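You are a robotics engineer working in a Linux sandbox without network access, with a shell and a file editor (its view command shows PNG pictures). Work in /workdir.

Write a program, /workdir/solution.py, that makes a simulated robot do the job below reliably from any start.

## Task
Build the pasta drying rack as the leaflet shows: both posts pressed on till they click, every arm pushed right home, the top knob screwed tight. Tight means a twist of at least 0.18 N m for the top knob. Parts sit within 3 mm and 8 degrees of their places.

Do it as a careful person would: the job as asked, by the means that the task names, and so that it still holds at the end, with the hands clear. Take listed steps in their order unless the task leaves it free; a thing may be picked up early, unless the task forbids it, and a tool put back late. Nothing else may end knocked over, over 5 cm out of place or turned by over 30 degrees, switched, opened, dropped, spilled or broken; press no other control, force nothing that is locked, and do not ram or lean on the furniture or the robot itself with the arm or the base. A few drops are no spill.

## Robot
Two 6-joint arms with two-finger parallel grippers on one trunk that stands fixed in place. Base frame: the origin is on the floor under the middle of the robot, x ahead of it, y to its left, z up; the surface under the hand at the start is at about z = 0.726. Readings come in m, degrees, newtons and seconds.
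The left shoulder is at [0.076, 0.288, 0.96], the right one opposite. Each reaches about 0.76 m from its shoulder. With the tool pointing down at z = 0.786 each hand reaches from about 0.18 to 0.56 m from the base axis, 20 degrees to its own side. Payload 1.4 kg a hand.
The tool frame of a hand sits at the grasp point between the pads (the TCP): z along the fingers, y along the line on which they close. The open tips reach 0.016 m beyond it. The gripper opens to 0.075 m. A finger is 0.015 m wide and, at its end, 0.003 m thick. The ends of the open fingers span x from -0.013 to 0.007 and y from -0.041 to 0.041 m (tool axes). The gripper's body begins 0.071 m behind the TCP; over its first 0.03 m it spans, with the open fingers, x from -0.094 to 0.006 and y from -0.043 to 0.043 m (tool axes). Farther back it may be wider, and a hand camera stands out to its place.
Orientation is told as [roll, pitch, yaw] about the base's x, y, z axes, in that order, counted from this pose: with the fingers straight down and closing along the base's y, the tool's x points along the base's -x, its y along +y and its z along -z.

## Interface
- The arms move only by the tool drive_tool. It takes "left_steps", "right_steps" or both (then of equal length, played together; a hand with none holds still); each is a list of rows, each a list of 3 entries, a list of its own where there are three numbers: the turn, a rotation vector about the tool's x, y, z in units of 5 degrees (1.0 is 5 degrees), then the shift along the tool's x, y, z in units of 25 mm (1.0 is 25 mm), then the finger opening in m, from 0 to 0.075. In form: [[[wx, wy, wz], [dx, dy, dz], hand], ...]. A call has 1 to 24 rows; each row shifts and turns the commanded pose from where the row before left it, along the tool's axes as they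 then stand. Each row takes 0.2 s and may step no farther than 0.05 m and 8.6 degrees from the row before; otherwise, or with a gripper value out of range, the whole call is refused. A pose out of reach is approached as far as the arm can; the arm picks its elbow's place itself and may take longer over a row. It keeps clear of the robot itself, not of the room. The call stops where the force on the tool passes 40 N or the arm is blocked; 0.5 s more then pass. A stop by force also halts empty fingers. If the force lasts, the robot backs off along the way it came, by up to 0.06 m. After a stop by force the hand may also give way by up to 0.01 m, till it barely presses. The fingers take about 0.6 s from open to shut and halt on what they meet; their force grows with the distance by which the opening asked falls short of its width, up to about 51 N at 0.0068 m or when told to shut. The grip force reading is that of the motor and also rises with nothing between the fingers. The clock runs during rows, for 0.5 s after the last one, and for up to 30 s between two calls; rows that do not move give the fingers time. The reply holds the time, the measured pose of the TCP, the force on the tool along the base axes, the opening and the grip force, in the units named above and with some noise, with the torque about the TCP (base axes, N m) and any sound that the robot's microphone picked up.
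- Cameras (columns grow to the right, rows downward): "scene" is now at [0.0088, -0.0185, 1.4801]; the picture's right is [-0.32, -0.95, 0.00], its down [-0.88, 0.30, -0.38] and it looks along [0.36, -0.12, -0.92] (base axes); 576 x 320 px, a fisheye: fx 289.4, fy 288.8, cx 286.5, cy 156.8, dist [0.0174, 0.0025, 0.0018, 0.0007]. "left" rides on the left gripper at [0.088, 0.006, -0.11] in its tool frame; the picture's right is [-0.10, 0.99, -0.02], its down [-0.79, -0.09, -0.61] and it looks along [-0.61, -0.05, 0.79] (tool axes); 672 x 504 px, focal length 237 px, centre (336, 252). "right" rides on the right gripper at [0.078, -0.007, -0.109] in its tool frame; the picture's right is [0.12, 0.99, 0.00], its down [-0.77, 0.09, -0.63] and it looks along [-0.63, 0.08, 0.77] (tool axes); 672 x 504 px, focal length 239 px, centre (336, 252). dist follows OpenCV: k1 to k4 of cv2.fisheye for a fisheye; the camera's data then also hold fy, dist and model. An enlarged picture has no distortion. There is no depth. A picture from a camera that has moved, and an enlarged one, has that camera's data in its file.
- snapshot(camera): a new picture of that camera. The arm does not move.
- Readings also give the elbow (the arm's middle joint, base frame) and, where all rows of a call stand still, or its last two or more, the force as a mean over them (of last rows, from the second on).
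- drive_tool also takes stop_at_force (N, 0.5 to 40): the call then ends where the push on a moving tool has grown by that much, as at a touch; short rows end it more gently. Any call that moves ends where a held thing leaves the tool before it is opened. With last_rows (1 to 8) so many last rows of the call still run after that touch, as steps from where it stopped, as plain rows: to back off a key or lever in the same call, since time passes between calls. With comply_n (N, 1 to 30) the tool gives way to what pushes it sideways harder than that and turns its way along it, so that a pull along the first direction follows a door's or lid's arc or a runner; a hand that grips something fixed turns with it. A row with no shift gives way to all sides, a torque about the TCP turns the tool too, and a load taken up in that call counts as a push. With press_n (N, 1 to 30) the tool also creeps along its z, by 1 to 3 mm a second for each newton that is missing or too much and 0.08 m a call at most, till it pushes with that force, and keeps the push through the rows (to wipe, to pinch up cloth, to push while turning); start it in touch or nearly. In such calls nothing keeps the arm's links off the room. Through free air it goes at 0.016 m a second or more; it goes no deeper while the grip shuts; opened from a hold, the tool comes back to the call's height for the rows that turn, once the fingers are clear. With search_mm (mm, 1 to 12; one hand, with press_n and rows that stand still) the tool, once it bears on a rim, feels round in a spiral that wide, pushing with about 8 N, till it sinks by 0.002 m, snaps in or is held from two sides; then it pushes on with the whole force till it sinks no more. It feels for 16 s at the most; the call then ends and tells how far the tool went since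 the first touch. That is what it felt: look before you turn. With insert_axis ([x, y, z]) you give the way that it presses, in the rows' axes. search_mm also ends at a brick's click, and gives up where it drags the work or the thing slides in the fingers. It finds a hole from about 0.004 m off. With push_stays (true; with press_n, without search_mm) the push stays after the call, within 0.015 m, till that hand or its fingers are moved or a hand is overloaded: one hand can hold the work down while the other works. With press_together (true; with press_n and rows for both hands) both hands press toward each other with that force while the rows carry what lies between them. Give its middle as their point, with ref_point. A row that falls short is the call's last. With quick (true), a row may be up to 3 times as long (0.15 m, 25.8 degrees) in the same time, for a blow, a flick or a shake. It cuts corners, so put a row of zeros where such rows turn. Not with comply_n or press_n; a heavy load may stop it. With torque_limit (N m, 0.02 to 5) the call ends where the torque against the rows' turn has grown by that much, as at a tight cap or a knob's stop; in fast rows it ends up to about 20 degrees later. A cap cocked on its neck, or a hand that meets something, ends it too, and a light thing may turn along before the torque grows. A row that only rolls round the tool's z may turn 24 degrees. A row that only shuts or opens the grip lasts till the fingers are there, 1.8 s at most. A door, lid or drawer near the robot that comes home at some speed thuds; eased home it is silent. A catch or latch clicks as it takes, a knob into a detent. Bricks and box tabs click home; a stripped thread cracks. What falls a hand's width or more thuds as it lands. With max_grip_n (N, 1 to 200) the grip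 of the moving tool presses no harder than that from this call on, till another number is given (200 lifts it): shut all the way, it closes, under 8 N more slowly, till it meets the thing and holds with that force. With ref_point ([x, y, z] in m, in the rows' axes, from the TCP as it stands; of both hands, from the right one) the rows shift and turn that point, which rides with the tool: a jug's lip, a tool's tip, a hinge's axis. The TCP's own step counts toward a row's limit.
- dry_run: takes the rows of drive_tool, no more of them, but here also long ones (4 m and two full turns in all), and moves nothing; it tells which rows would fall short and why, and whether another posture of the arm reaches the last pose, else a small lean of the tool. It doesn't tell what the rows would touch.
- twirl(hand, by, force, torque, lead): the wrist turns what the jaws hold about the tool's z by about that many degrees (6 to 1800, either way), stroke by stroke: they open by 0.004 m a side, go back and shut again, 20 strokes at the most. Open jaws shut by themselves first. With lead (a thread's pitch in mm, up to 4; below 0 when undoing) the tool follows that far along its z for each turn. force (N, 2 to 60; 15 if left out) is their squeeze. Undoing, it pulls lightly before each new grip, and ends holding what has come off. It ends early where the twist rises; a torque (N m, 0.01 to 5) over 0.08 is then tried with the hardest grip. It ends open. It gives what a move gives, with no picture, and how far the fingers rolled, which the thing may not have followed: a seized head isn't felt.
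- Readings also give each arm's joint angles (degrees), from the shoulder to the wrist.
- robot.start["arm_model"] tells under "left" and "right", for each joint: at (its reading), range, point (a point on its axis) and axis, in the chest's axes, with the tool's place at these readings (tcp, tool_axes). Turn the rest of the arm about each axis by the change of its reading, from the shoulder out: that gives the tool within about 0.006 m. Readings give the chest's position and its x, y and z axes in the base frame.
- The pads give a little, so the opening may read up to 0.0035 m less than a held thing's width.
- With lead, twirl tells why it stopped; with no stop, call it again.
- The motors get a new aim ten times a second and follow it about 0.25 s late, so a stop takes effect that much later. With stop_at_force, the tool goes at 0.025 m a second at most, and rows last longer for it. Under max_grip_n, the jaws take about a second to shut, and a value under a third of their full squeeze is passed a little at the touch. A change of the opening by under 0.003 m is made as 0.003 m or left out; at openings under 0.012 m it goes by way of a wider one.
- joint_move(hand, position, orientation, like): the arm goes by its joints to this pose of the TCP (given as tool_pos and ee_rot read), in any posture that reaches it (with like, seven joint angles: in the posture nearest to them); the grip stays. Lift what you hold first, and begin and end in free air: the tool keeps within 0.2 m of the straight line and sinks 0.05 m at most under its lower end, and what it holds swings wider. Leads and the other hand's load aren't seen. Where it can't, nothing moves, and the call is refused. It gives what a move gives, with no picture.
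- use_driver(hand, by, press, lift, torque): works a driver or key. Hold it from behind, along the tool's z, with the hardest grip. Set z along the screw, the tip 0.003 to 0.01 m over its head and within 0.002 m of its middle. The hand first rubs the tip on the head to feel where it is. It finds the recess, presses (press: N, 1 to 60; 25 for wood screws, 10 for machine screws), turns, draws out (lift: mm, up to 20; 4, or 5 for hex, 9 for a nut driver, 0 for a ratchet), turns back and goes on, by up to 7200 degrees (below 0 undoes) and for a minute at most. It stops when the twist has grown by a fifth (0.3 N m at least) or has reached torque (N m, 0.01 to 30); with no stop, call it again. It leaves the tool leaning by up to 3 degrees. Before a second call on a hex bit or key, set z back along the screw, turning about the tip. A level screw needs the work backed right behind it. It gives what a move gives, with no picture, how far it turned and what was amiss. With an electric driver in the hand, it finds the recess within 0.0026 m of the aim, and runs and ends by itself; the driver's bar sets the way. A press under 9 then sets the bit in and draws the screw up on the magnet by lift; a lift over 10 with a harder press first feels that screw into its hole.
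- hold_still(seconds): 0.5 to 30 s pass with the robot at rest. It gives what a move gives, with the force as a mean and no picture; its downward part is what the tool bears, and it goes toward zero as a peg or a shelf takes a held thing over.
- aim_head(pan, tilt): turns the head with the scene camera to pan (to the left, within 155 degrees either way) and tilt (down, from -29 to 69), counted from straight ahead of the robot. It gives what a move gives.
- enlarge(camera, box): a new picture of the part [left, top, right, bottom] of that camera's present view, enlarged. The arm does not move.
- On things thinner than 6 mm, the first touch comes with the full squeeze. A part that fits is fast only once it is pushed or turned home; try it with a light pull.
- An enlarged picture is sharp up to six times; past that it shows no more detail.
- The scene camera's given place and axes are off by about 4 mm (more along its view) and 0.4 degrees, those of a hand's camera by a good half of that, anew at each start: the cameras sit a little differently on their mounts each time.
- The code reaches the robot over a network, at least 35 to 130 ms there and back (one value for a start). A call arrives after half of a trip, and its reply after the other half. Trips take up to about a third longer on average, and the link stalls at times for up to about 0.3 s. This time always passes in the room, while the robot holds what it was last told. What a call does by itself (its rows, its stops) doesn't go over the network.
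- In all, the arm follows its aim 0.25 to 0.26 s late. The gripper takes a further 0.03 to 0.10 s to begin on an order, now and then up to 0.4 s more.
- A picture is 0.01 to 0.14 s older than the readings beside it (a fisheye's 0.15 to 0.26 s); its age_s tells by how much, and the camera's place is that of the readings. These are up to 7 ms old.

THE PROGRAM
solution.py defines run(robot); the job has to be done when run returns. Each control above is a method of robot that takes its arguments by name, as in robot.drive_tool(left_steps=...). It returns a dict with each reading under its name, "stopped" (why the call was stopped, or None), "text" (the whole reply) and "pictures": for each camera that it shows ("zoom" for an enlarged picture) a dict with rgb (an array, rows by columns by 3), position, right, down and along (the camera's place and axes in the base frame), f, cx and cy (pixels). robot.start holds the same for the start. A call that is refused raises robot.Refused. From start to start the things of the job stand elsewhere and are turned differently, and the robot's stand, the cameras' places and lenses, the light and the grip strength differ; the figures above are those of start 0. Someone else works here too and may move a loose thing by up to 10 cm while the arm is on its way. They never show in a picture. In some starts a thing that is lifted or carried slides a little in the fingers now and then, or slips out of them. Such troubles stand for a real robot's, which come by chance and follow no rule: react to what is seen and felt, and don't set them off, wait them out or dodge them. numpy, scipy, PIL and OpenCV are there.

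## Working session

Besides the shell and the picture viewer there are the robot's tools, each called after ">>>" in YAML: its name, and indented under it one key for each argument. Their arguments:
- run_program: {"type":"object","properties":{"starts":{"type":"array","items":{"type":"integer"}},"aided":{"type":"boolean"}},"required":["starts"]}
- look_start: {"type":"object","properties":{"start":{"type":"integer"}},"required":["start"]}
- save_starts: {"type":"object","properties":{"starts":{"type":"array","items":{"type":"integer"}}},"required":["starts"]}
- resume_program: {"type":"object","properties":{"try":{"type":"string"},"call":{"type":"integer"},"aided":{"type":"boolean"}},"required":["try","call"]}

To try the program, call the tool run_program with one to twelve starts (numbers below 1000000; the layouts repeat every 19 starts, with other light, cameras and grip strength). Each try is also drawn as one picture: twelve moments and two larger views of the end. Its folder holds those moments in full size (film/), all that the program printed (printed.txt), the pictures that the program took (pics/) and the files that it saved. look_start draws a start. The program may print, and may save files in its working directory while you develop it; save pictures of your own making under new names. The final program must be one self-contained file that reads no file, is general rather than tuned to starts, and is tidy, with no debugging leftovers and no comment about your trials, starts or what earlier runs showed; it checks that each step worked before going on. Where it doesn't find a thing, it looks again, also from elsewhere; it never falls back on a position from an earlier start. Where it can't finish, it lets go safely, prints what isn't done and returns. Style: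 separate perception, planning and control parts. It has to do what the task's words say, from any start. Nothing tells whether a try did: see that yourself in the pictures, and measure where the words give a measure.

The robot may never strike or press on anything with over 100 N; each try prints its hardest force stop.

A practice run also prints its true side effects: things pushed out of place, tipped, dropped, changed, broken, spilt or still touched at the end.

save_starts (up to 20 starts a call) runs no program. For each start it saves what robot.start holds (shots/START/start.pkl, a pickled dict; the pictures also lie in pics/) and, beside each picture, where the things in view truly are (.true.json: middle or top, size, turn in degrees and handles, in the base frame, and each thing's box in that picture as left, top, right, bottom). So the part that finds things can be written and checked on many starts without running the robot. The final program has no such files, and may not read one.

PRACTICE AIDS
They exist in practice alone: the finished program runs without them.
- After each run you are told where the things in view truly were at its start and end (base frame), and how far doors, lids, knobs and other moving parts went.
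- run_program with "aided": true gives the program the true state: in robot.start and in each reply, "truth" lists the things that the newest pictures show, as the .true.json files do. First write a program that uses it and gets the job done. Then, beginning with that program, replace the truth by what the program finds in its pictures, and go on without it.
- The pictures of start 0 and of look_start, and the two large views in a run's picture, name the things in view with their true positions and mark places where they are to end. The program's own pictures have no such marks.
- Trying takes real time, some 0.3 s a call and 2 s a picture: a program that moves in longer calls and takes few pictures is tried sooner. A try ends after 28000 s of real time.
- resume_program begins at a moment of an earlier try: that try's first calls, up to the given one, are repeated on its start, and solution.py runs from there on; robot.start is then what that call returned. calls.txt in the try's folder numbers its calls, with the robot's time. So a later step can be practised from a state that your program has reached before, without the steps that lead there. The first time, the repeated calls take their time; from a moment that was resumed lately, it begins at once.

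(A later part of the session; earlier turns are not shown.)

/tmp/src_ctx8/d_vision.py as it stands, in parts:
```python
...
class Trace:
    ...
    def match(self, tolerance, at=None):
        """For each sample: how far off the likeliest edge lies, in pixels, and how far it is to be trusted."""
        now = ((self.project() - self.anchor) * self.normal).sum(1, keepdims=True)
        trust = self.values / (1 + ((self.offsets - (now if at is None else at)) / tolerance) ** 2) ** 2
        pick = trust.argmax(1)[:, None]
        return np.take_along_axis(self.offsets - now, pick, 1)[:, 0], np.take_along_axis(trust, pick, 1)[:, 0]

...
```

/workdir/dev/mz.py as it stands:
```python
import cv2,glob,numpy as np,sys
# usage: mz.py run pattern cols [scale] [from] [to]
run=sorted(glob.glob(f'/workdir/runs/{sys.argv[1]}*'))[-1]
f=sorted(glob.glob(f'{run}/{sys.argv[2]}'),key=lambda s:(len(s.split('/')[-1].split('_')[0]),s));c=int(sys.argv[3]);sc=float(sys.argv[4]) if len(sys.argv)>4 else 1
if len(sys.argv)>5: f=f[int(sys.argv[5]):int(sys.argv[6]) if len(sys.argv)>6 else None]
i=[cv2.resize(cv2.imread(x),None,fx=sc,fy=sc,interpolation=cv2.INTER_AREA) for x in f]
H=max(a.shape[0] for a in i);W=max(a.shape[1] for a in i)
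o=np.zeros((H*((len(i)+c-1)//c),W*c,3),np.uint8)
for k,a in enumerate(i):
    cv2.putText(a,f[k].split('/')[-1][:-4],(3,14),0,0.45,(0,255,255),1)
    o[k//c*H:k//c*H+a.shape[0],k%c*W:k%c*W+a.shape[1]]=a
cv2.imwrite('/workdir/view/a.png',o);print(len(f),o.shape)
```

>>> resume_program:
  try: "048_start103"
  call: 555

```text
start 103: the program ran to its end; ended at 785 s after 5 calls; force stops 0; side effects: rack arm8 is still touched; picture: runs/049_start103/film.png
truly, at the start (base frame, m): rack foot middle [0.337, 0.07, 0.743], turned -85.0 degrees; six-sided hub middle [0.496, 0.373, 0.73], turned -113.0 degrees; drying arm middle [0.312, 0.225, 0.741], turned -172.0 degrees; drying arm middle [0.306, 0.264, 0.741], turned -172.0 degrees; drying arm middle [0.301, 0.303, 0.741], turned -172.0 degrees; drying arm middle [0.296, 0.342, 0.741], turned 8.0 degrees; drying arm middle [0.29, 0.38, 0.741], turned -172.0 degrees; drying arm middle [0.285, 0.419, 0.741], turned -172.0 degrees; six-sided hub middle [0.558, -0.131, 0.735], turned -15.0 degrees; drying arm middle [0.353, -0.07, 0.741], turned -172.0 degrees; drying arm middle [0.358, -0.109, 0.741], turned -172.0 degrees; drying arm middle [0.364, -0.147, 0.741], turned -172.0 degrees; drying arm middle [0.369, -0.186, 0.741], turned -172.0 degrees; drying arm middle [0.379, -0.224, 0.741], turned -172.0 degrees; drying arm middle [0.38, -0.264, 0.741], turned -172.0 degrees; long post middle [0.447, 0.094, 0.74], turned -171.0 degrees
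truly, at the end (base frame, m): rack foot middle [0.315, 0.141, 0.743], turned 176.0 degrees; six-sided hub middle [0.496, 0.373, 0.73], turned -113.0 degrees; drying arm middle [0.395, 0.132, 0.912], turned 174.0 degrees; drying arm middle [0.362, 0.207, 0.914], turned 55.0 degrees; drying arm middle [0.281, 0.214, 0.915], turned -65.0 degrees; drying arm middle [0.296, 0.342, 0.741], turned 8.0 degrees; drying arm middle [0.29, 0.38, 0.741], turned -172.0 degrees; drying arm middle [0.285, 0.419, 0.741], turned -172.0 degrees; six-sided hub middle [0.315, 0.141, 0.908], turned -66.0 degrees; drying arm middle [0.234, 0.148, 0.915], turned 174.0 degrees; drying arm middle [0.265, 0.076, 0.912], turned -128.0 degrees; drying arm middle [0.345, 0.058, 0.908], turned -72.0 degrees; drying arm middle [0.369, -0.186, 0.741], turned -172.0 degrees; drying arm middle [0.379, -0.224, 0.741], turned -172.0 degrees; drying arm middle [0.38, -0.264, 0.741], turned -172.0 degrees; long post middle [0.315, 0.141, 0.833], turned 175.0 degrees
{'stopped': 'stopped in row 10 (left hand): the held thing left the tool; the commanded pose is now the measured one', 'left_tool_pos': [0.3314, 0.1256, 0.9547], 'left_width': 0.0, 'left_grip_force': 42.1, 'right_tool_pos': [0.3461, 0.0567, 0.9267], 'right_width': 0.0099, 'right_grip_force': 54.0, 'stopped in row 10 (left hand)': 'the held thing left the tool; the commanded pose is now the measured one'}
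```

```bash
cd /workdir && ls runs/049_start103/pics | tail; python dev/mz.py 049_start103 'pics/*.png' 2 0.9 2>&1 | tail -2
```

```text
604_left.json
604_left.png
605_right.json
605_right.png
606_scene.json
606_scene.png
607_zoom.json
607_zoom.png
608_zoom.json
608_zoom.png
5 (1554, 1210, 3)
```

View /workdir/view/a.png

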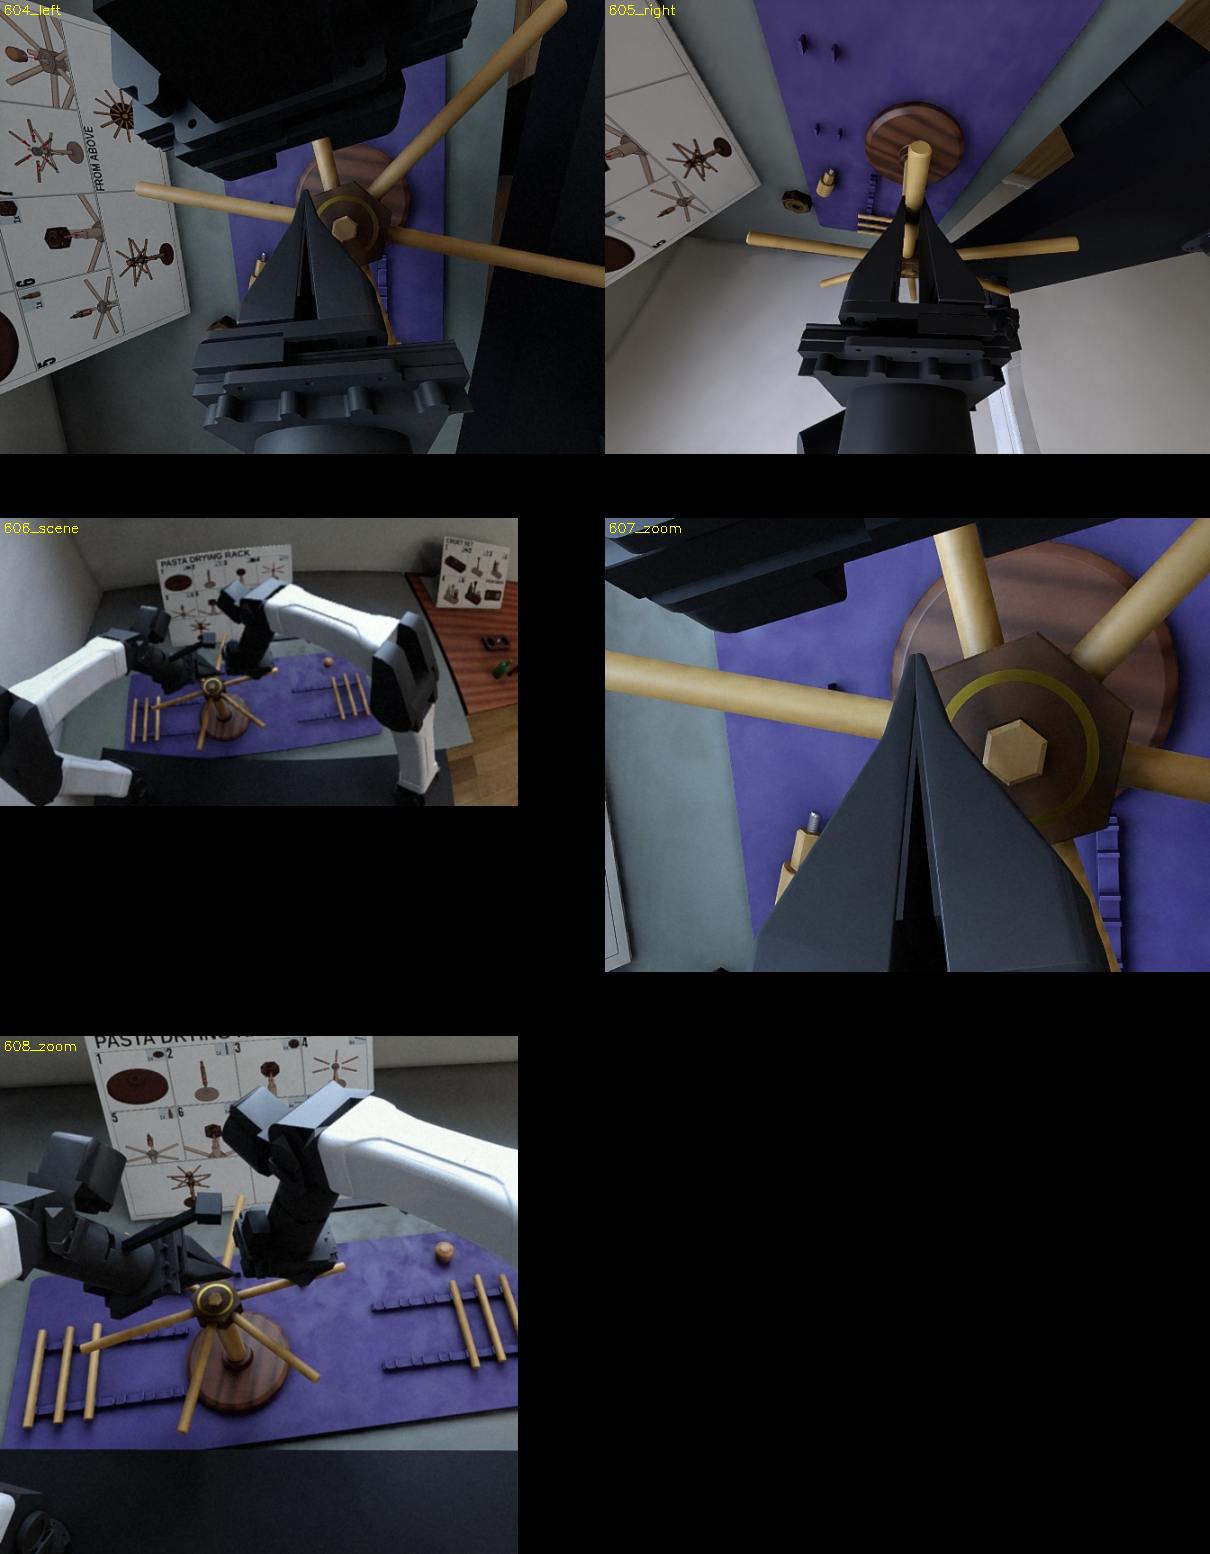

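```bash
cd /workdir && grep -n "def mouth" -A22 src/c_parts.py && cat > dev/w1.py <<'E'
import glob,re,sys
for d in sorted(glob.glob('/workdir/runs/%s_*'%sys.argv[1])):
    print(d[-8:]);g={};seq=[]
    for l in open(d+'/dev.txt'):
        m=re.match(r'#(\d+) hold arm (\w+) (\S+) (\S+) tilt (\d+)',l)
        if m: g[m[2]]=m[5]+'@'+m[4].split('.')[0]
        if ' lean ' in l:
            v=[[float(x) for x in s.split()] for s in re.findall(r'\[([^\]]*)\]',l)]
            if len(v)==4: seq.append((float(l.split()[2]),v[0],v[1]))
        if (' pair ' in l or 'Trouble' in l) and seq:
            s=[x for x in seq if abs(x[1][5])>6 and x[0]>=10]
            v=[[float(x) for x in t.split()] for t in re.findall(r'\[([^\]]*)\]',l)]
            print(' ',l.split()[0],g['left'],g['right'],' '.join('%.0f,%.0f'%(a[2],b[2]) for f,a,b in s[1::2]),'| x %.0f,%.0f y %.0f,%.0f'%(s[-1][1][0],s[-1][2][0],s[-1][1][1],s[-1][2][1]) if s else '','=>',[x[2] for x in v] or l[-40:-1]);seq=[]
E
python dev/w1.py 048
```

```text
102:    def mouth(self, k):
103-        """The mouth of a hub's k-th hole, with z pointing out along the hole."""
104-        at = np.array([self.HUB_FLAT, 0, self.HOLE_HEIGHT]) * self.mm
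105-        return turn(2, k * np.pi / 3) @ shift(at) @ turn(1, np.pi / 2 - self.HOLE_SLOPE)
106-
107-
108-class Part(Node):
109-    """A part of the kit. Its parent is None while it lies loose, else the hand or the part that carries it."""
110-
111-    def __init__(self, kind, kit, T):
112-        self.kind, self.kit, self.local, self.parent = kind, kit, T, None
113-        self.seat, self.home, self.clicked, self.gauged = None, False, False, False
114-
115-    @property
116-    def shape(self):
117-        return self.kit.shapes[self.kind]
118-
119-    @property
120-    def middle(self):
121-        return place(self.world, self.shape.centre)
122-
123-    @property
124-    def corners(self):
start103
  #321 110@81 240@70 6,3 4,1 3,-1 2,-3 1,-3 0,-2 | x 1,1 y -5,5 => [1.0, 0.6]
  #476 220@115 240@70 7,5 1,2 -2,1 -5,-1 -6,-1 | x -3,1 y 6,-3 => [0.7, 0.6]
  #555 115@84 260@91 3,3 | x 2,0 y -3,7 =>  commanded pose is now the measured one
start104
  #415 240@99 220@101 6,2 1,-3 0,-3 0,-3 | x 3,-0 y 3,-1 => [0.7, 0.2]
  #523 240@74 240@99 6,8 2,2 1,-1 1,-3 0,-3 0,-4 | x 1,-0 y 2,-1 => [0.5, 0.0]
  #636 240@74 240@99 2,-1 1,-2 0,-2 0,-2 | x 2,-2 y 4,-2 => [0.8, -0.3]
  #867 240@74 220@76 6,3 0,-2 -1,-2 -1,-2 | x 2,1 y 3,-1 => [0.6, 0.5]
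  #966 240@74 220@76 9,7 6,3 2,-0 2,-2 2,-2 1,-2 | x 2,0 y 4,-1 => [0.3, 0.7]
  #1054 230@75 220@76 7,1 2,-4 0,-3 -0,-4 | x 3,-0 y 4,-1 => [0.2, 0.5]
start105
  #498 145@119 250@95 4,5 -1,2 -3,1 -2,-0 -1,-1 | x -1,0 y 1,-3 => [0.2, 0.1]
  #783 210@119 250@71 7,2 2,1 1,1 -1,1 -2,0 -2,-2 -3,-4 -4,-6 | x -2,-3 y 2,-5 => [0.3, -0.3]
  #880 250@97 250@97 5,3 2,1 0,-1 -1,-1 -3,-1 -4,-1 | x -1,-1 y -4,3 =>  commanded pose is now the measured one
start106
  #267 230@100 250@85 5,2 4,0 4,-4 3,-3 3,-3 | x 1,-1 y -3,-1 => [0.8, 2.9]
  #298 210@122 210@122 -2,2 -2,2 -2,1 | x -0,2 y -0,1 => [0.6, 2.7]
  #329 210@122 210@122 -1,-0 -2,-1 -2,-1 | x -0,1 y -1,2 => [0.6, 1.4]
  #422 240@98 250@85 5,2 2,-2 1,-4 1,-3 0,-3 | x 0,-0 y -3,-0 => [1.2, 1.0]
  #564 240@98 260@96 6,6 3,2 1,-1 0,-3 -1,-4 -1,-5 -2,-6 | x 1,1 y -3,-1 => [-0.2, 0.4]
  #805 240@98 250@72 4,8 1,5 -2,2 -2,2 -2,2 | x 0,1 y -1,-3 => [0.0, -0.0]
  #907 240@98 250@62 6,6 2,2 -0,0 -1,0 -1,0 | x 1,1 y -2,-2 => [0.3, 0.3]
  #1002 240@98 240@63 6,6 4,4 -0,2 -2,1 -3,1 -3,0 | x -2,2 y -0,-2 => [-0.0, -0.1]
start107
  #278 110@87 230@102 8,7 5,4 3,2 1,0 1,-0 1,-0 | x 1,0 y -2,0 => [0.8, -0.6]
  #384 110@87 230@102 5,4 2,1 0,-0 -1,0 -1,1 | x 1,1 y -3,1 => [0.7, 1.1]
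  #486 110@87 240@101 5,2 3,-0 3,-2 2,-4 2,-5 2,-5 | x 2,-2 y -4,3 => [1.0, -0.7]
  #748 110@87 240@101 7,4 4,-0 1,-1 0,-2 0,-3 | x 2,-3 y -1,-0 => [0.6, 0.4]
  #851 115@89 240@101 7,4 3,-1 0,-2 -0,-2 0,-2 | x 4,-4 y -1,0 => [0.4, 0.4]
  #959 240@88 240@101 7,-1 2,-1 0,-1 1,-1 | x 0,1 y 0,-0 => [0.6, 0.3]
start108
  #267 240@97 230@98 6,4 3,0 -0,-1 -1,-1 -2,-2 | x 1,-0 y -2,3 => [0.7, 0.6]
  #363 240@97 230@98 5,1 1,-2 0,-3 -1,-2 | x -0,-0 y -2,4 => [0.1, 0.3]
  #467 240@97 230@98 2,3 -1,-0 -0,-0 -0,-1 | x 2,-1 y -2,2 => [0.9, 0.3]
  #672 240@97 230@98 5,8 2,5 -1,2 -1,2 -1,2 | x 2,-0 y -0,2 => [0.2, 0.7]
  #776 230@98 240@97 5,5 1,2 0,-2 0,-3 -1,-5 -2,-6 | x 2,-3 y -1,2 => [0.1, 0.3]
  #893 230@98 240@97 5,4 3,0 2,-2 2,-4 2,-5 2,-7 2,-8 1,-9 | x 0,-2 y -2,3 => [0.7, 0.4]
start109
  #291 240@98 240@86 3,2 1,-0 1,-1 1,-0 | x -1,-0 y -0,1 => [0.6, 0.4]
  #393 240@98 250@85 6,2 5,-1 4,-3 4,-5 4,-6 4,-6 | x -0,-1 y -1,1 => [2.1, 0.8]
  #486 240@98 260@96 6,5 4,0 2,-2 0,-3 -2,-4 -2,-4 | x 1,-2 y -2,0 => [0.1, 0.9]
  #710 240@98 250@62 5,3 1,1 -0,1 -0,0 -1,0 | x 2,1 y 1,-0 => [-0.2, 0.4]
  #823 230@99 260@71 4,4 2,0 -1,-2 -2,-2 -2,-2 | x 1,1 y 1,-1 => [-0.8, 0.1]
  #952 230@99 260@71 7,4 5,-0 4,-4 4,-5 5,-7 4,-8 4,-9 4,-10 4,-11 | x 3,3 y -0,0 => [0.1, 0.2]
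start110
  #270 260@72 240@100 7,1 3,-1 | x 1,-0 y 2,-2 =>  commanded pose is now the measured one
  #318 135@123 210@124 -0,4 -1,4 -1,4 | x -1,-0 y -0,2 => [0.9, 3.6]
  #348 210@124 210@124 0,4 0,4 0,4 | x 1,1 y -1,1 => [1.3, 3.5]
  #379 130@123 210@124 1,4 -0,4 -1,5 | x 1,1 y 0,2 => [0.8, 1.6]
  #473 115@89 240@75 4,4 -1,1 -2,1 -2,0 | x 1,0 y -1,-3 => [1.0, 0.9]
  #571 115@89 240@75 6,6 4,3 0,1 -2,1 -3,1 -3,1 | x -1,-1 y 4,-2 => [0.8, 0.6]
  #894 115@89 240@75 6,7 1,2 0,0 -0,0 -1,0 | x 0,-2 y -0,-3 => [0.8, 0.4]
  #994 115@89 230@76 6,8 3,4 -0,1 -1,1 -2,1 -2,1 | x -0,1 y 2,-2 => [0.4, 0.4]
  #1108 115@88 230@76 2,5 -1,2 -2,2 -2,2 | x -1,1 y 1,-3 => [0.2, 0.9]
start111
  #280 115@99 260@62 5,7 4,4 2,4 -0,3 -2,2 -2,2 -3,2 | x -1,-3 y -2,-0 => [0.3, 1.5]
  #581 210@124 110@101 5,4 2,0 2,-3 2,-3 2,-3 | x -3,-1 y 1,0 => [0.7, 0.6]
  #800 220@123 110@101 7,5 7,3 6,1 6,-2 4,-5 3,-6 2,-7 1,-8 | x -5,-6 y 2,0 => [1.0, 0.0]
  #1018 115@88 270@83  | x 1,2 y 1,-1 =>  commanded pose is now the measured one
  #1066 135@123 150@124 4,0 1,-1 -0,-2 -0,-2 | x 1,-1 y -1,2 => [0.4, 0.5]
  #1166 115@102 120@77 7,4 4,1 2,-2 1,-1 1,-1 | x 1,0 y 1,-0 => [0.3, 0.3]
  #1253 110@101 120@90 4,4 1,2 0,1 0,2 | x 1,1 y 2,-1 => [0.5, 0.1]
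start112
  #254 230@96 230@96 7,4 5,-1 3,-4 1,-3 0,-3 | x 0,-2 y -4,2 => [1.1, 0.9]
  #357 230@96 230@96 7,6 5,2 -0,-1 -1,-1 -2,-1 | x 1,-1 y -4,4 => [0.6, 1.0]
  #457 230@96 230@96 4,2 1,0 -1,-1 -2,-1 -2,-2 | x 1,-2 y -2,2 => [0.4, -0.5]
  #667 230@96 230@96 6,6 2,4 -1,1 -2,-1 -3,-2 -4,-3 | x 1,-3 y -1,0 => [0.3, 0.5]
  #787 220@97 230@96 4,3 2,1 1,-2 -0,-2 -2,-2 -2,-3 -2,-4 -3,-6 | x -1,-3 y -4,3 => [0.8, -0.1]
  #887 220@97 230@96 5,4 2,2 0,1 -2,0 -2,0 -3,-0 | x -1,0 y -0,1 => [0.0, -0.3]
start113
  #279 230@100 240@99 7,7 4,5 3,2 1,-2 1,-2 2,-3 | x 2,-1 y 1,0 => [0.9, 0.6]
  #372 240@99 240@99 6,4 3,-1 2,-4 2,-5 2,-6 | x 0,-0 y 2,1 => [0.8, 0.8]
  #478 240@99 240@99 7,6 4,2 2,-1 0,-2 -1,-2 -3,-2 -3,-3 -4,-3 | x 1,1 y 2,-0 => [0.2, 0.5]
  #686 240@99 230@100 6,6 0,0 -1,-0 -1,-0 | x 1,-0 y 4,-0 => [0.0, 0.0]
  #791 250@99 230@100 5,8 0,4 -1,1 -1,-1 -2,-2 -3,-2 -4,-4 | x 2,1 y 2,1 => [0.1, 0.9]
  #895 110@85 230@100 6,8 2,4 -0,2 -0,0 0,-0 0,-0 | x 2,-1 y 2,-1 => [0.6, 0.8]
start120
  #318 110@102 115@90 7,5 4,3 1,1 -0,1 -0,0 | x -3,1 y -2,1 => [0.4, 0.1]
  #414 105@87 115@90 4,8 0,7 -2,5 -4,3 -3,3 -3,3 | x -3,1 y -2,0 => [0.2, 0.5]
  #513 115@90 115@90 2,2 1,-1 1,-1 1,-2 | x -1,1 y -2,0 => [0.3, 0.2]
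  #697 120@92 115@90 5,8 1,5 -2,2 -2,1 -2,1 | x -0,0 y -1,-1 => [-0.1, -0.1]
  #793 115@90 115@90 7,6 3,4 0,1 -0,0 -0,0 | x -1,0 y -1,-1 => [-0.2, -0.1]
  #895 115@90 250@100 4,8 1,4 0,-1 -0,-0 0,-1 | x 0,-1 y -1,0 => [-0.1, -0.1]
```

```bash
cd /workdir && dev/lg 048_start110 | awk -F'[# ]' '$2>=260 && $2<=480' | grep -E " rack |Trouble|pair|face" | cut -c1-200;  dev/lg 048_start110 | awk -F'[# ]' '$2>=262 && $2<=271' | cut -c1-200; dev/lg 048_start110 | awk -F'[# ]' '$2>=350 && $2<=379' | cut -c1-200; for s in 104 106 107 108 109 110 111 112 113 120; do W=400 dev/lg 048_start$s | grep " rack " | tail -1 | sed 's/arm//g'; done
```

```text
#270 Trouble: stopped in row 5 (left hand): the arm was blocked (arm near the other arm); the commanded pose is now the measured one
#286 face 2.237285684432661 [-1.274 -2.183 -0. ]
#293 rack 0.91(666)/0.91(412)/0.95(795) [320.3 33.6 747.7] lon-0.5 arm3.2(0.95,0.75,37) arm1.2(0.97,0.87,39) hub0.3
#313 rack 0.92(667)/0.93(408)/0.95(788) [321.9 33.2 747.7] lon-0.4 arm3.7(0.98,0.90,38) arm1.0(0.97,0.90,26) hub0.2
#318 rack 0.95(797) [322.1 33.5 747.7] lon-0.4 arm3.6(0.99,0.95,15) arm0.9(1.00,1.00,14) hub0.2
#318 pair True [0.1 0.5 0.9 0.4 -0.2 0. ] [0.6 0.1 3.6 0.1 -0.2 -0. ]
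#318 checkpoint pair5 t=702 cpu=58
#318 face 1.2509835729816254 [-2.505 -1.696 -0. ]
#325 rack 0.91(405)/0.93(406)/0.96(797) [322. 33.4 747.7] lon-0.4 arm3.6(0.99,0.91,37) arm0.9 hub0.2
#343 rack 0.93(409)/0.93(408)/0.95(798) [321.9 32.9 747.7] lon-0.4 arm3.2(0.98,0.91,38) arm1.3 hub0.2
#348 rack 0.95(796) [321.9 32.8 747.7] lon-0.3 arm3.5(0.98,0.85,15) arm1.3 hub0.2
#348 pair True [0.5 0.4 1.3 0.8 0.5 -0. ] [0.6 -0.1 3.5 0.1 0.2 -0. ]
#348 checkpoint pair5 t=791 cpu=60
#348 face 0.7772483468937722 [-2.162 -1.062 -0. ]
#355 rack 0.92(631)/0.93(406)/0.96(792) [321.8 32.7 747.7] lon-0.3 arm3.5(0.99,0.91,37) arm1.2 hub0.2
#374 rack 0.93(623)/0.94(407)/0.95(787) [322.3 30.9 747.7] lon-0.2 arm2.2(0.99,0.92,37) arm0.9 hub0.2
#379 rack 0.95(795) [322.4 31.1 747.7] lon-0.2 arm1.6(0.99,0.91,14) arm0.8 hub0.2
#379 pair True [0.2 0.7 0.8 0.3 0.1 -0. ] [0.7 -0.3 1.6 0.2 0.1 -0. ]
#379 checkpoint pair5 t=883 cpu=61
#379 face -59.524529158405926 [-3.046 0.536 -0. ]
#383 rack 0.93(602)/0.93(487) [322.6 31.2 747.7] lon-0.2 arm1.6 arm0.8 hub0.2
#393 rack 0.85(577)/0.88(188) [319.8 33.1 747.7] lon-0.1 arm1.9 arm0.9 hub0.1
#395 face -0.9548160398301644 [-0.953 -1.335 -0. ]
#469 rack 0.95(752)/0.93(927)/0.95(909) [320.3 31.7 747.9] lon0.3 arm0.9 arm1.0(0.99,1.00,29) arm0.9(0.89,0.92,21) arm1.1 hub0.4
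#473 pair True [0.2 -0.1 1. 0.6 -0.4 -0. ] [0. -0. 0.9 0.3 -0.5 -0. ]
#473 checkpoint pair7 t=1104 cpu=67
#473 face -64.24643951556506 [-0.499 -0.059 -0. ]
#477 rack 0.92(715)/0.94(655) [320.6 31.9 747.9] lon0.3 arm0.7 arm0.9 arm0.9 arm1.4 hub0.3
#263 look 0.94(42)/0.96(560) 0.99(23)/1.00(26) [-0.2 -0.6 9.6 -0.2 0.4 -0.1] doubt 1.66 [319.6 32.4 747.8]
#264 lean 3.5999999999999996 True [0.8 1.9 10.6 0.1 -0.3 0.2] [0.1 -0.9 8.6 -0.4 -0.3 0.1] [-3.23 7.84 -2.85] [-3.78 -8.46 -1.15]
#265 lean 7.800000000000001 True [0.9 2. 10.8 0. -0.4 0.3] [0. -1.6 8.5 -0.4 -0.2 -0. ] [-4.19 11.43 -1.53] [-0.91 -10.32 1.44]
#266 lean 12 True [1.5 1.5 10.4 -0. -0.1 10.4] [0.1 -2.1 3. -0.7 0.6 9.6] [-6.32 14.32 -2.69] [5.91 -8.64 1.75]
#267 lean 12 True [1.6 2.1 6.7 0.3 -0. -9.8] [-0. -2.5 1.3 -1. -0.1 -9.7] [4.46 8.62 2.34] [-5.64 -13.72 -1.97]
#268 lean 13 True [0.5 2.4 7.2 0.3 -0.5 10.3] [0.3 -0.7 -1.1 0.1 -0.4 9.9] [-7.16 15.65 -2.19] [5.96 -11.66 3.52]
#269 lean 13 True [0.7 1.9 2.7 0.6 0.1 -9.8] [-0.1 -1.8 -0.7 -0.2 -0.2 -10.1] [3.92 9.15 3.12] [-6.04 -15.28 -1.23]
#270 drive_tool {'stopped': 'stopped in row 5 (left hand): the arm was blocked (arm near the other arm); the commanded pose is now the measured one', 'stopped in row 5 (left hand)': 'the arm
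#270 Trouble: stopped in row 5 (left hand): the arm was blocked (arm near the other arm); the commanded pose is now the measured one
#270 checkpoint trouble270 t=563 cpu=51
#350 hold arm right 0.7 124.3 tilt 210 30 [0.328 -0.056 0.917]
#355 rack 0.92(631)/0.93(406)/0.96(792) [321.8 32.7 747.7] lon-0.3 arm3.5(0.99,0.91,37) arm1.2 hub0.2
#358 take arm (([-0.1, 0.6, -0.2, -0.1, 0.3, 0. ]), 0.0107) (([-0.1, 0. , 0. , -0. , -0.1, -0.1]), 0.0107)
#359 lean 3.5999999999999996 True [1. 0.6 0.9 0.3 -0.2 -0. ] [1.1 0.5 3.3 0.1 -0.1 -0.1] [3.61 7.68 0.98] [0.16 -6.64 -1.38]
#360 lean 7.800000000000001 True [0.3 0.7 0.3 0.1 -0.1 -0.2] [0.9 0.4 3.3 0.2 -0.1 -0.3] [3.24 12.48 1.96] [0.66 -10.84 -0.48]
#361 lean 12 True [0.6 0.9 0.2 0.8 -0.4 8.2] [1.3 1.3 3.8 0.5 -0.7 9.4] [-5.87 13.21 1.69] [5.62 -13.55 3.4 ]
#362 lean 12 True [0.9 0.8 0.7 -0.3 -0.3 -8.8] [0.8 1.1 4. -0.4 -0.8 -8.4] [2.51 15.53 2.89] [-6.4 -10.79 1.25]
#363 lean 13 True [0.1 1.2 -0.2 1.2 -0.2 8.1] [1.1 1.5 4.4 0.4 -0.7 9.6] [-6.06 12.79 1.2 ] [6.04 -14.78 3.1 ]
#364 lean 13 True [0.9 0.6 -0.1 -0.6 -0.3 -8.8] [0.8 1.6 4.5 -0.4 -0.7 -8.3] [2.3 16.9 3.69] [-6.17 -11.69 1.54]
#365 lean 14 True [0.3 0.3 -0.9 0.9 -0.4 8.1] [1.1 1.9 4.9 0.5 -0.7 9.3] [-6.19 13.96 0.75] [6.19 -16.36 2.9 ]
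#366 lean 14 True [0.8 0.3 -0.8 -0.6 -0.2 -8.9] [0.7 1.6 5.2 -0.4 -0.7 -8.2] [2.31 17.25 3.18] [-5.82 -12.31 1.11]
#367 lean 12.0 True [0.1 0.7 -0.7 0.3 0.3 -0.6] [0.9 1.5 5.3 0.1 0.1 -0.4] [-5. 8.99 -0.8 ] [6.22 -12.57 0.92]
#368 lean 6.0 True [-0.2 1.1 -0.5 0.3 0.2 -0.3] [0.7 1.2 5.1 -0. 0.1 0.2] [-2.11 4.99 -2.1 ] [4.14 -5.02 -0.27]
#369 lean 0 True [-0. 0.5 -0.1 0.1 0.2 -0.2] [0.4 1.4 5.3 0.2 0. -0.1] [-0.93 0.02 -2.02] [4.45 -0.89 -1.12]
#374 rack 0.93(623)/0.94(407)/0.95(787) [322.3 30.9 747.7] lon-0.2 arm2.2(0.99,0.92,37) arm0.9 hub0.2
#379 rack 0.95(795) [322.4 31.1 747.7] lon-0.2 arm1.6(0.99,0.91,14) arm0.8 hub0.2
#379 pair True [0.2 0.7 0.8 0.3 0.1 -0. ] [0.7 -0.3 1.6 0.2 0.1 -0. ]
#379 checkpoint pair5 t=883 cpu=61
#379 face -59.524529158405926 [-3.046 0.536 -0. ]
#379 hold hub right 0.2 17.8 tilt 140 73 [0.323 0.031 0.912]
#1447 rack 0.94(1316)/0.92(1508) [482.2 63.5 751.2] lon1.1 3.6 -1.3 -0.9 0.9 0.6 -0.1 -0.9 0.1 -0.4 -0.0 -0.2 0.5 hub1.0 hub0.8 kno1.1(0.95,0.93,46) sho0.3
#1315 rack 0.94(1262)/0.89(1586) [350.8 -49.4 757.9] lon1.1 0.3 0.3 0.4 0.4 0.8 0.4 -0.4 0.4 0.5 -0.6 0.4 0.4 hub0.6 hub0.1 kno0.6(0.92,0.92,73) sho0.4
#1359 rack 0.90(1576)/0.92(1478) [328.2 64.4 758.7] lon1.2 0.3 -0.4 0.3 0.1 0.1 0.2 0.2 -0.0 0.2 0.0 0.6 0.2 hub0.5 hub1.0 kno1.3(0.89,0.90,76) sho0.5
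#1212 rack 0.86(1531)/0.86(1557) [383.8 55.8 743.5] lon0.1 0.6 0.7 0.4 0.6 -0.2 0.8 -2.6 0.4 0.4 0.9 0.7 -1.9 hub0.7 hub0.4 kno0.8(0.92,0.94,75) sho-0.0
#1265 rack 0.94(1381)/0.94(1584) [312.1 -20.9 740.7] lon0.7 0.3 0.4 0.2 0.4 0.2 0.4 1.0 -0.3 0.7 0.5 0.0 -1.2 hub0.8 kno0.9(0.95,0.98,86) sho0.1 hub0.6
#1432 rack 0.94(1244)/0.95(1493) [284.1 19.3 748.5] lon1.4 1.0 0.7 0.1 0.0 0.1 -0.1 -0.0 0.1 0.1 0.6 0.4 0.6 hub1.1 hub0.5 kno0.9(0.92,0.93,88) sho0.5
#1534 rack 0.93(1301)/0.88(1484) [305.7 37.9 749.4] lon1.2 0.1 0.6 1.5 0.6 0.3 0.5 0.8 0.3 0.2 0.1 0.2 -1.0 hub1.3 hub0.8 kno0.7(0.92,0.89,73) sho0.4
#1204 rack 0.90(1298)/0.88(1416) [422.4 -39.5 754.2] lon0.6 0.5 -0.1 0.2 0.3 0.8 0.0 0.2 -0.4 -0.7 0.5 -0.2 0.6 hub0.5 hub0.8 kno1.1(0.96,0.95,43) sho0.1
#1221 Trouble: the rack isn't seen standing
#1271 rack 0.87(1441)/0.94(1627) [241.6 -140.8 738.3] lon1.9 0.1 -0.1 0.3 -0.4 -0.2 0.4 -0.1 0.3 -0.4 -0.1 -0.0 0.2 hub0.5 hub1.1 kno1.0(0.88,0.91,131) sho0.6
```

```bash
cd /workdir && cat > dev/w2.py <<'E'
import glob,re,sys,numpy as np
for d in sorted(glob.glob('/workdir/runs/%s*'%sys.argv[1])):
    L=open(d+'/dev.txt').read().split('\n');k=[i for i,l in enumerate(L) if 'hold knob' in l]
    if not k: k=[0]
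    first=[i for i,l in enumerate(L) if 'kno' in l and ' rack ' in l]
    if not first: continue
    print(d[-8:],L[max([i for i in k if i<first[0]]+[0])][:60]);p=None;o='';out=[]
    for l in L[first[0]:]:
        v=[[float(x) for x in s.split()] for s in re.findall(r'\[([^\],]*)\]',l)]
        if ' lean ' in l and v and v[0][5]<-35 and float(l.split()[2])>0: o='(%.0f,%.0f)'%tuple(v[0][:2])
        if 'tighten' in l: o='T'
        if ' rack ' in l and v:
            if p is not None: out.append(o+'%.0f,%.0f'%tuple(np.array(v[0][:2])-p))
            else: out.append(str(v[0]))
            p=np.array(v[0][:2]);o=''
    print('   ',' '.join(out))
E
python dev/w2.py 048
```

```text
start104 #1054 hold knob left 0.9 25.8 tilt 135 49 [0.504 0.427 0.752
    [396.0, 94.7, 752.1] (-1,2)6,-4 (-0,2)7,-5 (4,0)9,-10 (-3,4)1,-2 (1,0)6,-7 (3,1)9,-8 (-4,3)1,-1 (-2,3)5,-3 (-4,4)4,1 (-4,4)3,0 (-4,5)3,0 (-3,5)4,0 (-3,4)4,-0 (-4,4)3,-0 (-4,4)3,-0 (-3,3)4,-0 (-3,2)3,-0 (-3,2)5,-1 (-3,2)4,-1 (-6,0)2,-1 (-8,-1)0,0 (-5,1)0,1 (-7,2)0,-0 (-5,2)-0,-0 (-6,2)0,0 (-5,2)0,0 (-6,2)0,0 (-2,7)-1,11 T1,-1
start106 #1002 hold knob right 1.1 26.8 tilt 145 49 [ 0.473 -0.239  0
    [347.2, -60.5, 758.2] (-1,1)0,0 (-0,1)0,0 (-0,1)0,0 (-0,1)0,0 (-1,1)0,0 (-0,1)0,0 (-1,1)0,0 (-0,1)-0,0 (-0,1)0,0 (-0,2)0,0 (0,1)0,0 (0,1)0,0 (-0,1)0,0 (0,1)0,0 (-0,1)0,0 (-0,2)0,0 (-0,0)-0,0 (-1,1)0,0 (0,1)0,0 (-1,1)0,0 (-0,1)0,0 (0,1)-0,0 (-0,1)-0,0 (5,4)2,6 T-0,0
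start107 #959 hold knob right 1.1 26.1 tilt 135 50 [ 0.521 -0.038  0.
    [339.6, 99.6, 758.5] (4,5)-3,-2 0,0 (-0,6)-0,-0 (-1,6)-0,-1 (-0,6)-0,-0 (-1,6)-0,-1 (0,6)-0,-1 (-0,6)-0,-1 (-0,6)-0,-1 (-0,6)0,-1 (-0,6)-0,-0 (-0,6)-0,-0 (-1,6)-0,-1 (-0,6)0,-0 (-1,7)-0,-1 (-0,6)0,-0 (-1,6)0,-0 (-1,6)0,-0 (-0,7)0,-0 (0,6)-0,-1 (-1,6)-0,-0 (-0,7)0,-0 (-1,6)-0,-0 (-0,7)0,0 (-1,6)0,-0 (0,7)0,-0 -0,0 (8,4)1,-2 (7,2)0,-6 (2,7)-5,-7 (2,6)-2,-6 T1,-0
start108 #893 hold knob right 0.9 25.4 tilt 135 48 [ 0.564 -0.069  0.
    [376.5, 65.7, 744.0] (2,4)-0,0 (2,3)1,-1 (3,4)-0,-0 (3,4)0,-0 (3,4)0,-0 (3,4)-0,-0 (4,4)0,-0 (3,3)1,-1 (3,3)-0,0 (3,4)0,-0 (4,3)0,-0 (3,3)-0,-0 (4,3)2,0 (4,3)-0,0 (3,4)0,-0 (4,3)0,-0 (4,3)0,-0 (4,2)0,-0 (4,3)0,-0 (4,2)0,-0 (4,2)0,-0 (4,2)0,-0 (4,2)0,-0 (3,2)-0,-1 (4,3)0,-0 (4,1)2,-1 (2,3)-1,-4 T1,-0
start109 #952 hold knob right 1.3 26.7 tilt 145 49 [ 0.464 -0.202  0.
    [341.2, 13.0, 741.1] (4,2)0,0 (3,1)-1,-2 (4,2)-0,-0 (3,2)-0,-0 (4,2)-1,-0 (4,2)-0,-0 (5,2)-1,-1 (4,2)-2,-3 (4,1)-0,-2 (3,1)-0,-1 (3,2)0,-0 (3,2)-0,-1 (1,1)-3,-4 (4,1)0,-1 (3,1)-1,-3 (2,2)-2,-2 (1,2)-2,-2 (2,1)-1,-2 (3,2)-1,-2 (2,0)-0,-2 (2,2)-2,-2 (3,1)-1,-2 (2,1)-2,-2 (4,1)-0,-1 (2,6)-6,2 T-2,-0
start110 #1108 hold knob right 0.9 26.0 tilt 135 50 [ 0.504 -0.045  0
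    [321.8, 31.4, 748.9] (5,-0)-1,-1 (4,-0)-1,-1 (4,-0)-1,-1 (2,0)-2,-1 (5,-1)-4,-2 (4,-0)0,-0 (4,-0)-2,-2 (4,-0)-1,-1 (4,-0)-1,-1 (4,-0)-0,-0 (2,1)-3,-1 (3,-0)-1,-0 (4,1)-0,1 (4,-0)-2,-1 (5,-0)-0,-0 (4,0)-0,0 (5,-0)-0,-0 (4,-0)-1,-1 (5,-0)-0,0 (5,-0)-2,-2 (4,-0)-0,0 (4,-1)-3,-2 (5,-1)-0,-0 (4,-1)-1,-1 (5,-0)-0,0 (3,4)-4,1 (4,3)-4,1 T-4,3
start111 #1253 hold knob right 1.3 27.1 tilt 145 49 [ 0.443 -0.189  0
    [307.8, 35.7, 749.9] (2,2)0,0 (2,1)-1,-1 (3,1)-0,-0 (3,1)-0,0 (3,1)-0,-0 (4,1)-0,-0 (2,1)-0,-0 (3,1)0,0 (2,1)0,0 (3,1)0,0 (3,0)0,0 (3,0)-0,0 (3,1)0,0 (4,0)0,0 (4,0)-0,-0 (3,0)0,0 (4,1)0,0 (4,0)0,0 (3,0)0,0 (3,1)-0,0 (6,2)0,2 T0,0
start112 #887 hold knob right 1.0 25.0 tilt 135 48 [ 0.599 -0.141  0.
    [414.9, 9.8, 754.8] (3,-0)-1,-3 (3,-0)-2,-3 (4,-1)0,-3 (4,1)-1,-1 (4,1)0,-1 (4,0)-0,-1 (3,0)0,-2 (4,1)-1,-1 (5,0)0,-1 (5,0)1,-1 (6,-1)2,-4 (4,-0)1,-2 (5,-3)3,-5 (3,-3)1,-8 (4,0)0,-1 (5,-1)1,-3 (4,1)0,-1 (5,-1)2,-2 (4,0)-0,-0 (5,0)1,-1 (5,1)0,0 (4,-0)1,-2 (2,1)-2,-2 T0,-1
start113 #895 hold knob right 1.0 26.9 tilt 145 49 [ 0.535 -0.18   0.
    [353.4, -58.6, 755.4] (6,0)-1,-1 (7,0)-1,-2 (6,-1)-3,-3 (6,-2)-3,-5 (5,-1)-4,-5 (7,1)-2,-2 (6,0)-3,-3 (6,1)-6,-4 (6,1)-5,-4 (6,1)-2,-2 (5,1)-4,-3 (6,1)-5,-4 (5,2)-0,-1 (5,2)-5,-4 (4,2)-0,-0 (4,2)-0,-1 (4,2)-0,-0 (5,2)-1,-1 (4,2)0,-0 (4,2)-0,-0 (4,2)-5,-3 (4,2)-0,-1 (3,3)-5,-0 (3,3)-4,-2 T-7,0
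start120 #895 hold knob right 2.2 26.8 tilt 140 50 [ 0.402 -0.209  0.
    [296.0, -71.3, 738.6] (5,2)-0,-1 (5,2)-0,-1 (5,2)-1,-4 (1,2)-4,-5 (2,1)-2,-5 (-2,0)-4,-8 (-4,1)-6,-9 (3,2)-2,-5 (-4,1)-6,-8 (-2,1)-3,-5 (-2,-1)-2,-9 (-1,-0)-2,-7 (1,4)0,-1 (1,4)-0,-1 (2,3)-2,-2 (2,4)-4,-1 (1,3)-4,0 (2,4)-2,0 (1,4)-2,1 (2,5)-1,0 (2,4)-1,-0 (2,5)-0,1 (2,4)-2,-0 (3,4)-1,0 (3,4)-1,0 (3,5)-1,0 (2,5)-3,-0 T2,0
```

```bash
cd /workdir && dev/lg 048_start104 'lean\|creep' | awk -F'[# ]' '$2>=50 && $2<=92' | cut -c1-170; dev/lg 048_start104 'creep' | awk -F'[# ]' '$2>=167 && $2<=225' | cut -c1-170; echo; dev/lg 048_start110 'lean\|creep' | awk -F'[# ]' '$2>=50 && $2<=95' | cut -c1-170
```

```text
#53 calibrated [2, 6] 77.6 scale 1.0410 [1.6 -1.2 0.7 -3.6 3.2 6.2] [-1.4 0.8 -0.4 1.1 -0.2 -0.7] {'short post': 1}
#71 checkpoint cal t=228 cpu=47
#71 hold foot left 0.9 37.8 tilt 170 63 [0.386 0.117 0.751]
#74 locate foot 0.90(239) 0.86(378) 0.90 [6.7 -1.5 3.2 0.9 -0.2 0.3]
#76 take foot (([-0. , 0. , -0. , 0.1, 0. , -0. ]), 0.0386)
#78 in hand foot 0.75 [-2.1 3.4 0.2 0.6 0.4 -0. ]
#81 in hand foot 0.84 [-0.2 0.9 0.4 -0.4 -0.1 0.2]
#90 locate foot 0.58(241) 0.61(284) 0.58 [2.9 -4.4 1.4 0.6 0.2 0.7]
#91 locate foot 0.60(241)/0.00(0) 0.63(284)/0.99(252) 0.60 [2.3 -3.7 -0.1 1. 0.4 0.6]
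#91 Trouble: the foot isn't where it was put
#91 checkpoint trouble91 t=264 cpu=50
#167 drive_tool {'heard': 'snap'}
#167 lean 14 True [2. -0.1 1.6 -0.2 -0.4 0. ] [-1.16 -0.15 15.73]
#168 lean 7.0 True [0.4 0.6 0.7 -0.1 -0. -0.1] [-1.26 1.9 4.81]
#169 lean 0 True [0.6 1.4 0.7 0.2 -0.2 -0. ] [-1.82 2.78 -1.61]
#173 rack 0.93(15)/0.86(34) [390.5 97.8 750.6] lon0.6(0.88,0.81,28)
#173 Trouble: no free route for the left hand
#173 checkpoint trouble173 t=455 cpu=80
#184 find turn [0.85 0.87 0.9 0.89 0.9 0.92 0.92 0.92 0.93 0.92 0.92 0.87 0.85 0.85 0.85]
#184 recovered {}
#184 hold long post right 0.1 138.8 tilt 150 45 [0.392 0.098 0.846]
#188 rack 0.96(177)/0.94(284) [391. 98. 750.4] lon-0.4(0.97,0.93,89)
#191 take long post (([0.3, 0.2, -0. , -0. , 0.3, -0.2]), 0.0261)
#192 lean 0.0 True [0.3 0.4 -0.6 -0. -0. 0. ] [-6.18 -7.69 0.21]
#193 lean 0 True [-0.4 0. -0.4 0.1 -0. 0. ] [-2.77 -3.57 -0.07]
#197 rack 0.97(173)/0.95(297) [391.2 97.9 750.4] lon-0.5(0.97,0.95,87)
#197 Trouble: no free route for the right hand
#197 checkpoint trouble197 t=494 cpu=86
#208 find turn [0.87 0.88 0.9 0.89 0.91 0.93 0.93 0.93 0.93 0.93 0.93 0.87 0.86 0.86 0.86]
#208 recovered {}
#208 hold long post left 0.1 138.8 tilt 150 45 [0.392 0.098 0.845]
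#208 Trouble: no free route for the left hand
#208 checkpoint trouble208 t=511 cpu=91
#214 find turn [0.86 0.87 0.88 0.89 0.9 0.91 0.93 0.93 0.93 0.93 0.93 0.89 0.86 0.86 0.86]
#214 recovered {}
#214 hold long post right 0.9 137.9 tilt 130 45 [0.392 0.098 0.845]
#218 rack 0.98(137)/0.92(426) [391.3 97.9 750.3] lon-0.4(0.94,0.84,125)
#221 take long post (([0.5, 0.3, -0.6, 0.3, 0.2, 0.1]), 0.0264)
#222 lean 0.0 True [0.1 0.3 -0.7 -0.1 -0.1 0.1] [-4.67 -4.69 0.17]
#223 lean 0 True [-0.1 1.4 -0.5 0.1 0.1 0. ] [-5.15 -5.22 -0.52]

#52 calibrated [6, 6] 25.1 scale 1.0504 [-0.6 0. 0.7 -1.8 1. 2.1] [-0.3 -0.2 0.1 -1.8 -1.3 1. ] {}
#52 checkpoint cal t=118 cpu=24
#52 hold foot left 0.8 38.3 tilt 180 63 [0.249 0.08 0.748]
#55 locate foot 0.91(248) 0.92(309) 0.91 [1.9 2.5 1.6 -0.1 0.2 -0.2]
#58 take foot (([-0. , 0.6, -0.2, -0. , -0.3, -0.3]), 0.0445)
#60 in hand foot 0.87 [-0.2 0.9 0.2 -0.1 0.2 0.1]
#64 in hand foot 0.86 [-0.2 -0.1 -0.2 0.1 0.2 0. ]
#71 locate foot 0.91(247) 0.90(430) 0.91 [-2.1 2.4 1.9 -0.4 -0.5 0.1]
#71 hold long post left 6.1 99.8 tilt 90 45 [0.471 0.099 0.745]
#74 locate long post 0.94(248) 0.90(830) 0.94 [-0.3 0.4 -1.4 -0.1 0.3 0.5]
#77 take long post (([0.4, -0.6, 1. , -0.4, 0.1, 0.3]), 0.0263)
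#79 in hand long post 0.93 [-3. 2.9 -0.6 0.9 0.2 -0.5]
#79 Trouble: no free route for the left hand
#79 checkpoint trouble79 t=197 cpu=34
#83 in hand long post 0.93 [-0. 0.1 -0. 0. 0. 0. ]
```

```bash
cd /workdir && cat dev/steps.py | head -80; ls runs/048_start104/pics | head -60 | tr '\n' ' '; sed -n 1,56p runs/048_start104/calls.txt | awk '{printf "%s:%s ",$1,$4}'
```

```text
def st(h):
    say(h.name[0],'p',(h.tool.world[:3,3]/MM).round(1),'F',h.force,'w %.1f'%(h.width/MM),'q',(h.joints/DEG).round())
def sup(fit,*groups): return ' '.join('/'.join('%.2f(%d)'%fit.support(g,p) for p in fit.pictures) for g in groups)
def radii(job):
    r=job.link.robot.snapshot(camera='scene');t=r.get('truth') or []
    t=t['things'] if isinstance(t,dict) else t
    up=[x for x in t if x['centre'][2]>0.86]
    hubs=[np.array(x['centre']) for x in up if 'hub' in x['name']]
    if hubs: log('truth',hubs[0],*['%.1f/%.0f'%(1e3*norm((x['centre']-hubs[0])[:2]),1e3*(x['centre'][2]-hubs[0][2])) for x in up if 'arm' in x['name']])
def upgrade(job):
    w=job.world
    for h in w.hands: h.__dict__.setdefault('flex',np.zeros(6));h.__dict__.setdefault('mate',None);h.fingers[0].shape=finger_shape(1);h.fingers[1].shape=finger_shape(-1)
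    w.kit.resize(w.kit.mm/MM)
    for p in w.parts:
        p.__dict__.setdefault('clicked',False)
        if not hasattr(p,'home'):
            p.seat,p.home=None,False
            if isinstance(p.parent,Part): p.seat=min(w.kit.seats(p.kind,p.parent.kind),key=lambda S:norm(gap(inv(S)@p.local)));p.home=True
    if not hasattr(job,'skills'): job.skills=Skills(w,job.eyes,job.planner,job.control);job.site=None
    job.planner.__dict__.setdefault('failed',[]);job.skills.__dict__.setdefault('latest',[])
def retry(job,f,n=4):
    for k in range(n):
        try:
            if k: job.recover(k==1)
            return f()
        except Trouble as t: say('trouble:',t)
    raise SystemExit
000_left.json 000_left.png 000_right.json 000_right.png 000_scene.json 000_scene.png 005_zoom.json 005_zoom.png 007_zoom.json 007_zoom.png 008_zoom.json 008_zoom.png 009_zoom.json 009_zoom.png 010_zoom.json 010_zoom.png 011_zoom.json 011_zoom.png 015_zoom.json 015_zoom.png 019_zoom.json 019_zoom.png 024_zoom.json 024_zoom.png 028_zoom.json 028_zoom.png 032_zoom.json 032_zoom.png 035_zoom.json 035_zoom.png 043_zoom.json 043_zoom.png 046_zoom.json 046_zoom.png 050_zoom.json 050_zoom.png 055_zoom.json 055_zoom.png 059_zoom.json 059_zoom.png 062_zoom.json 062_zoom.png 069_zoom.json 069_zoom.png 070_zoom.json 070_zoom.png 071_zoom.json 071_zoom.png 072_zoom.json 072_zoom.png 073_zoom.json 073_zoom.png 074_zoom.json 074_zoom.png 077_zoom.json 077_zoom.png 078_zoom.json 078_zoom.png 080_zoom.json 080_zoom.png 1:joint_move 2:joint_move 3:aim_head 4:hold_still 5:enlarge 6:enlarge 7:enlarge 8:enlarge 9:enlarge 10:enlarge 11:drive_tool 12:joint_move 13:enlarge 14:drive_tool 15:joint_move 16:enlarge 17:drive_tool 18:drive_tool 19:joint_move 20:enlarge 21:drive_tool 22:joint_move 23:enlarge 24:drive_tool 25:joint_move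 26:enlarge 27:drive_tool 28:joint_move 29:enlarge 30:drive_tool 31:joint_move 32:drive_tool 33:drive_tool 34:joint_move 35:enlarge 36:drive_tool 37:joint_move 38:enlarge 39:drive_tool 40:joint_move 41:enlarge 42:drive_tool 43:drive_tool 44:joint_move 45:enlarge 46:drive_tool 47:joint_move 48:enlarge 49:drive_tool 50:joint_move 51:enlarge 52:drive_tool 53:joint_move 54:aim_head 55:hold_still 56:enlarge 
```

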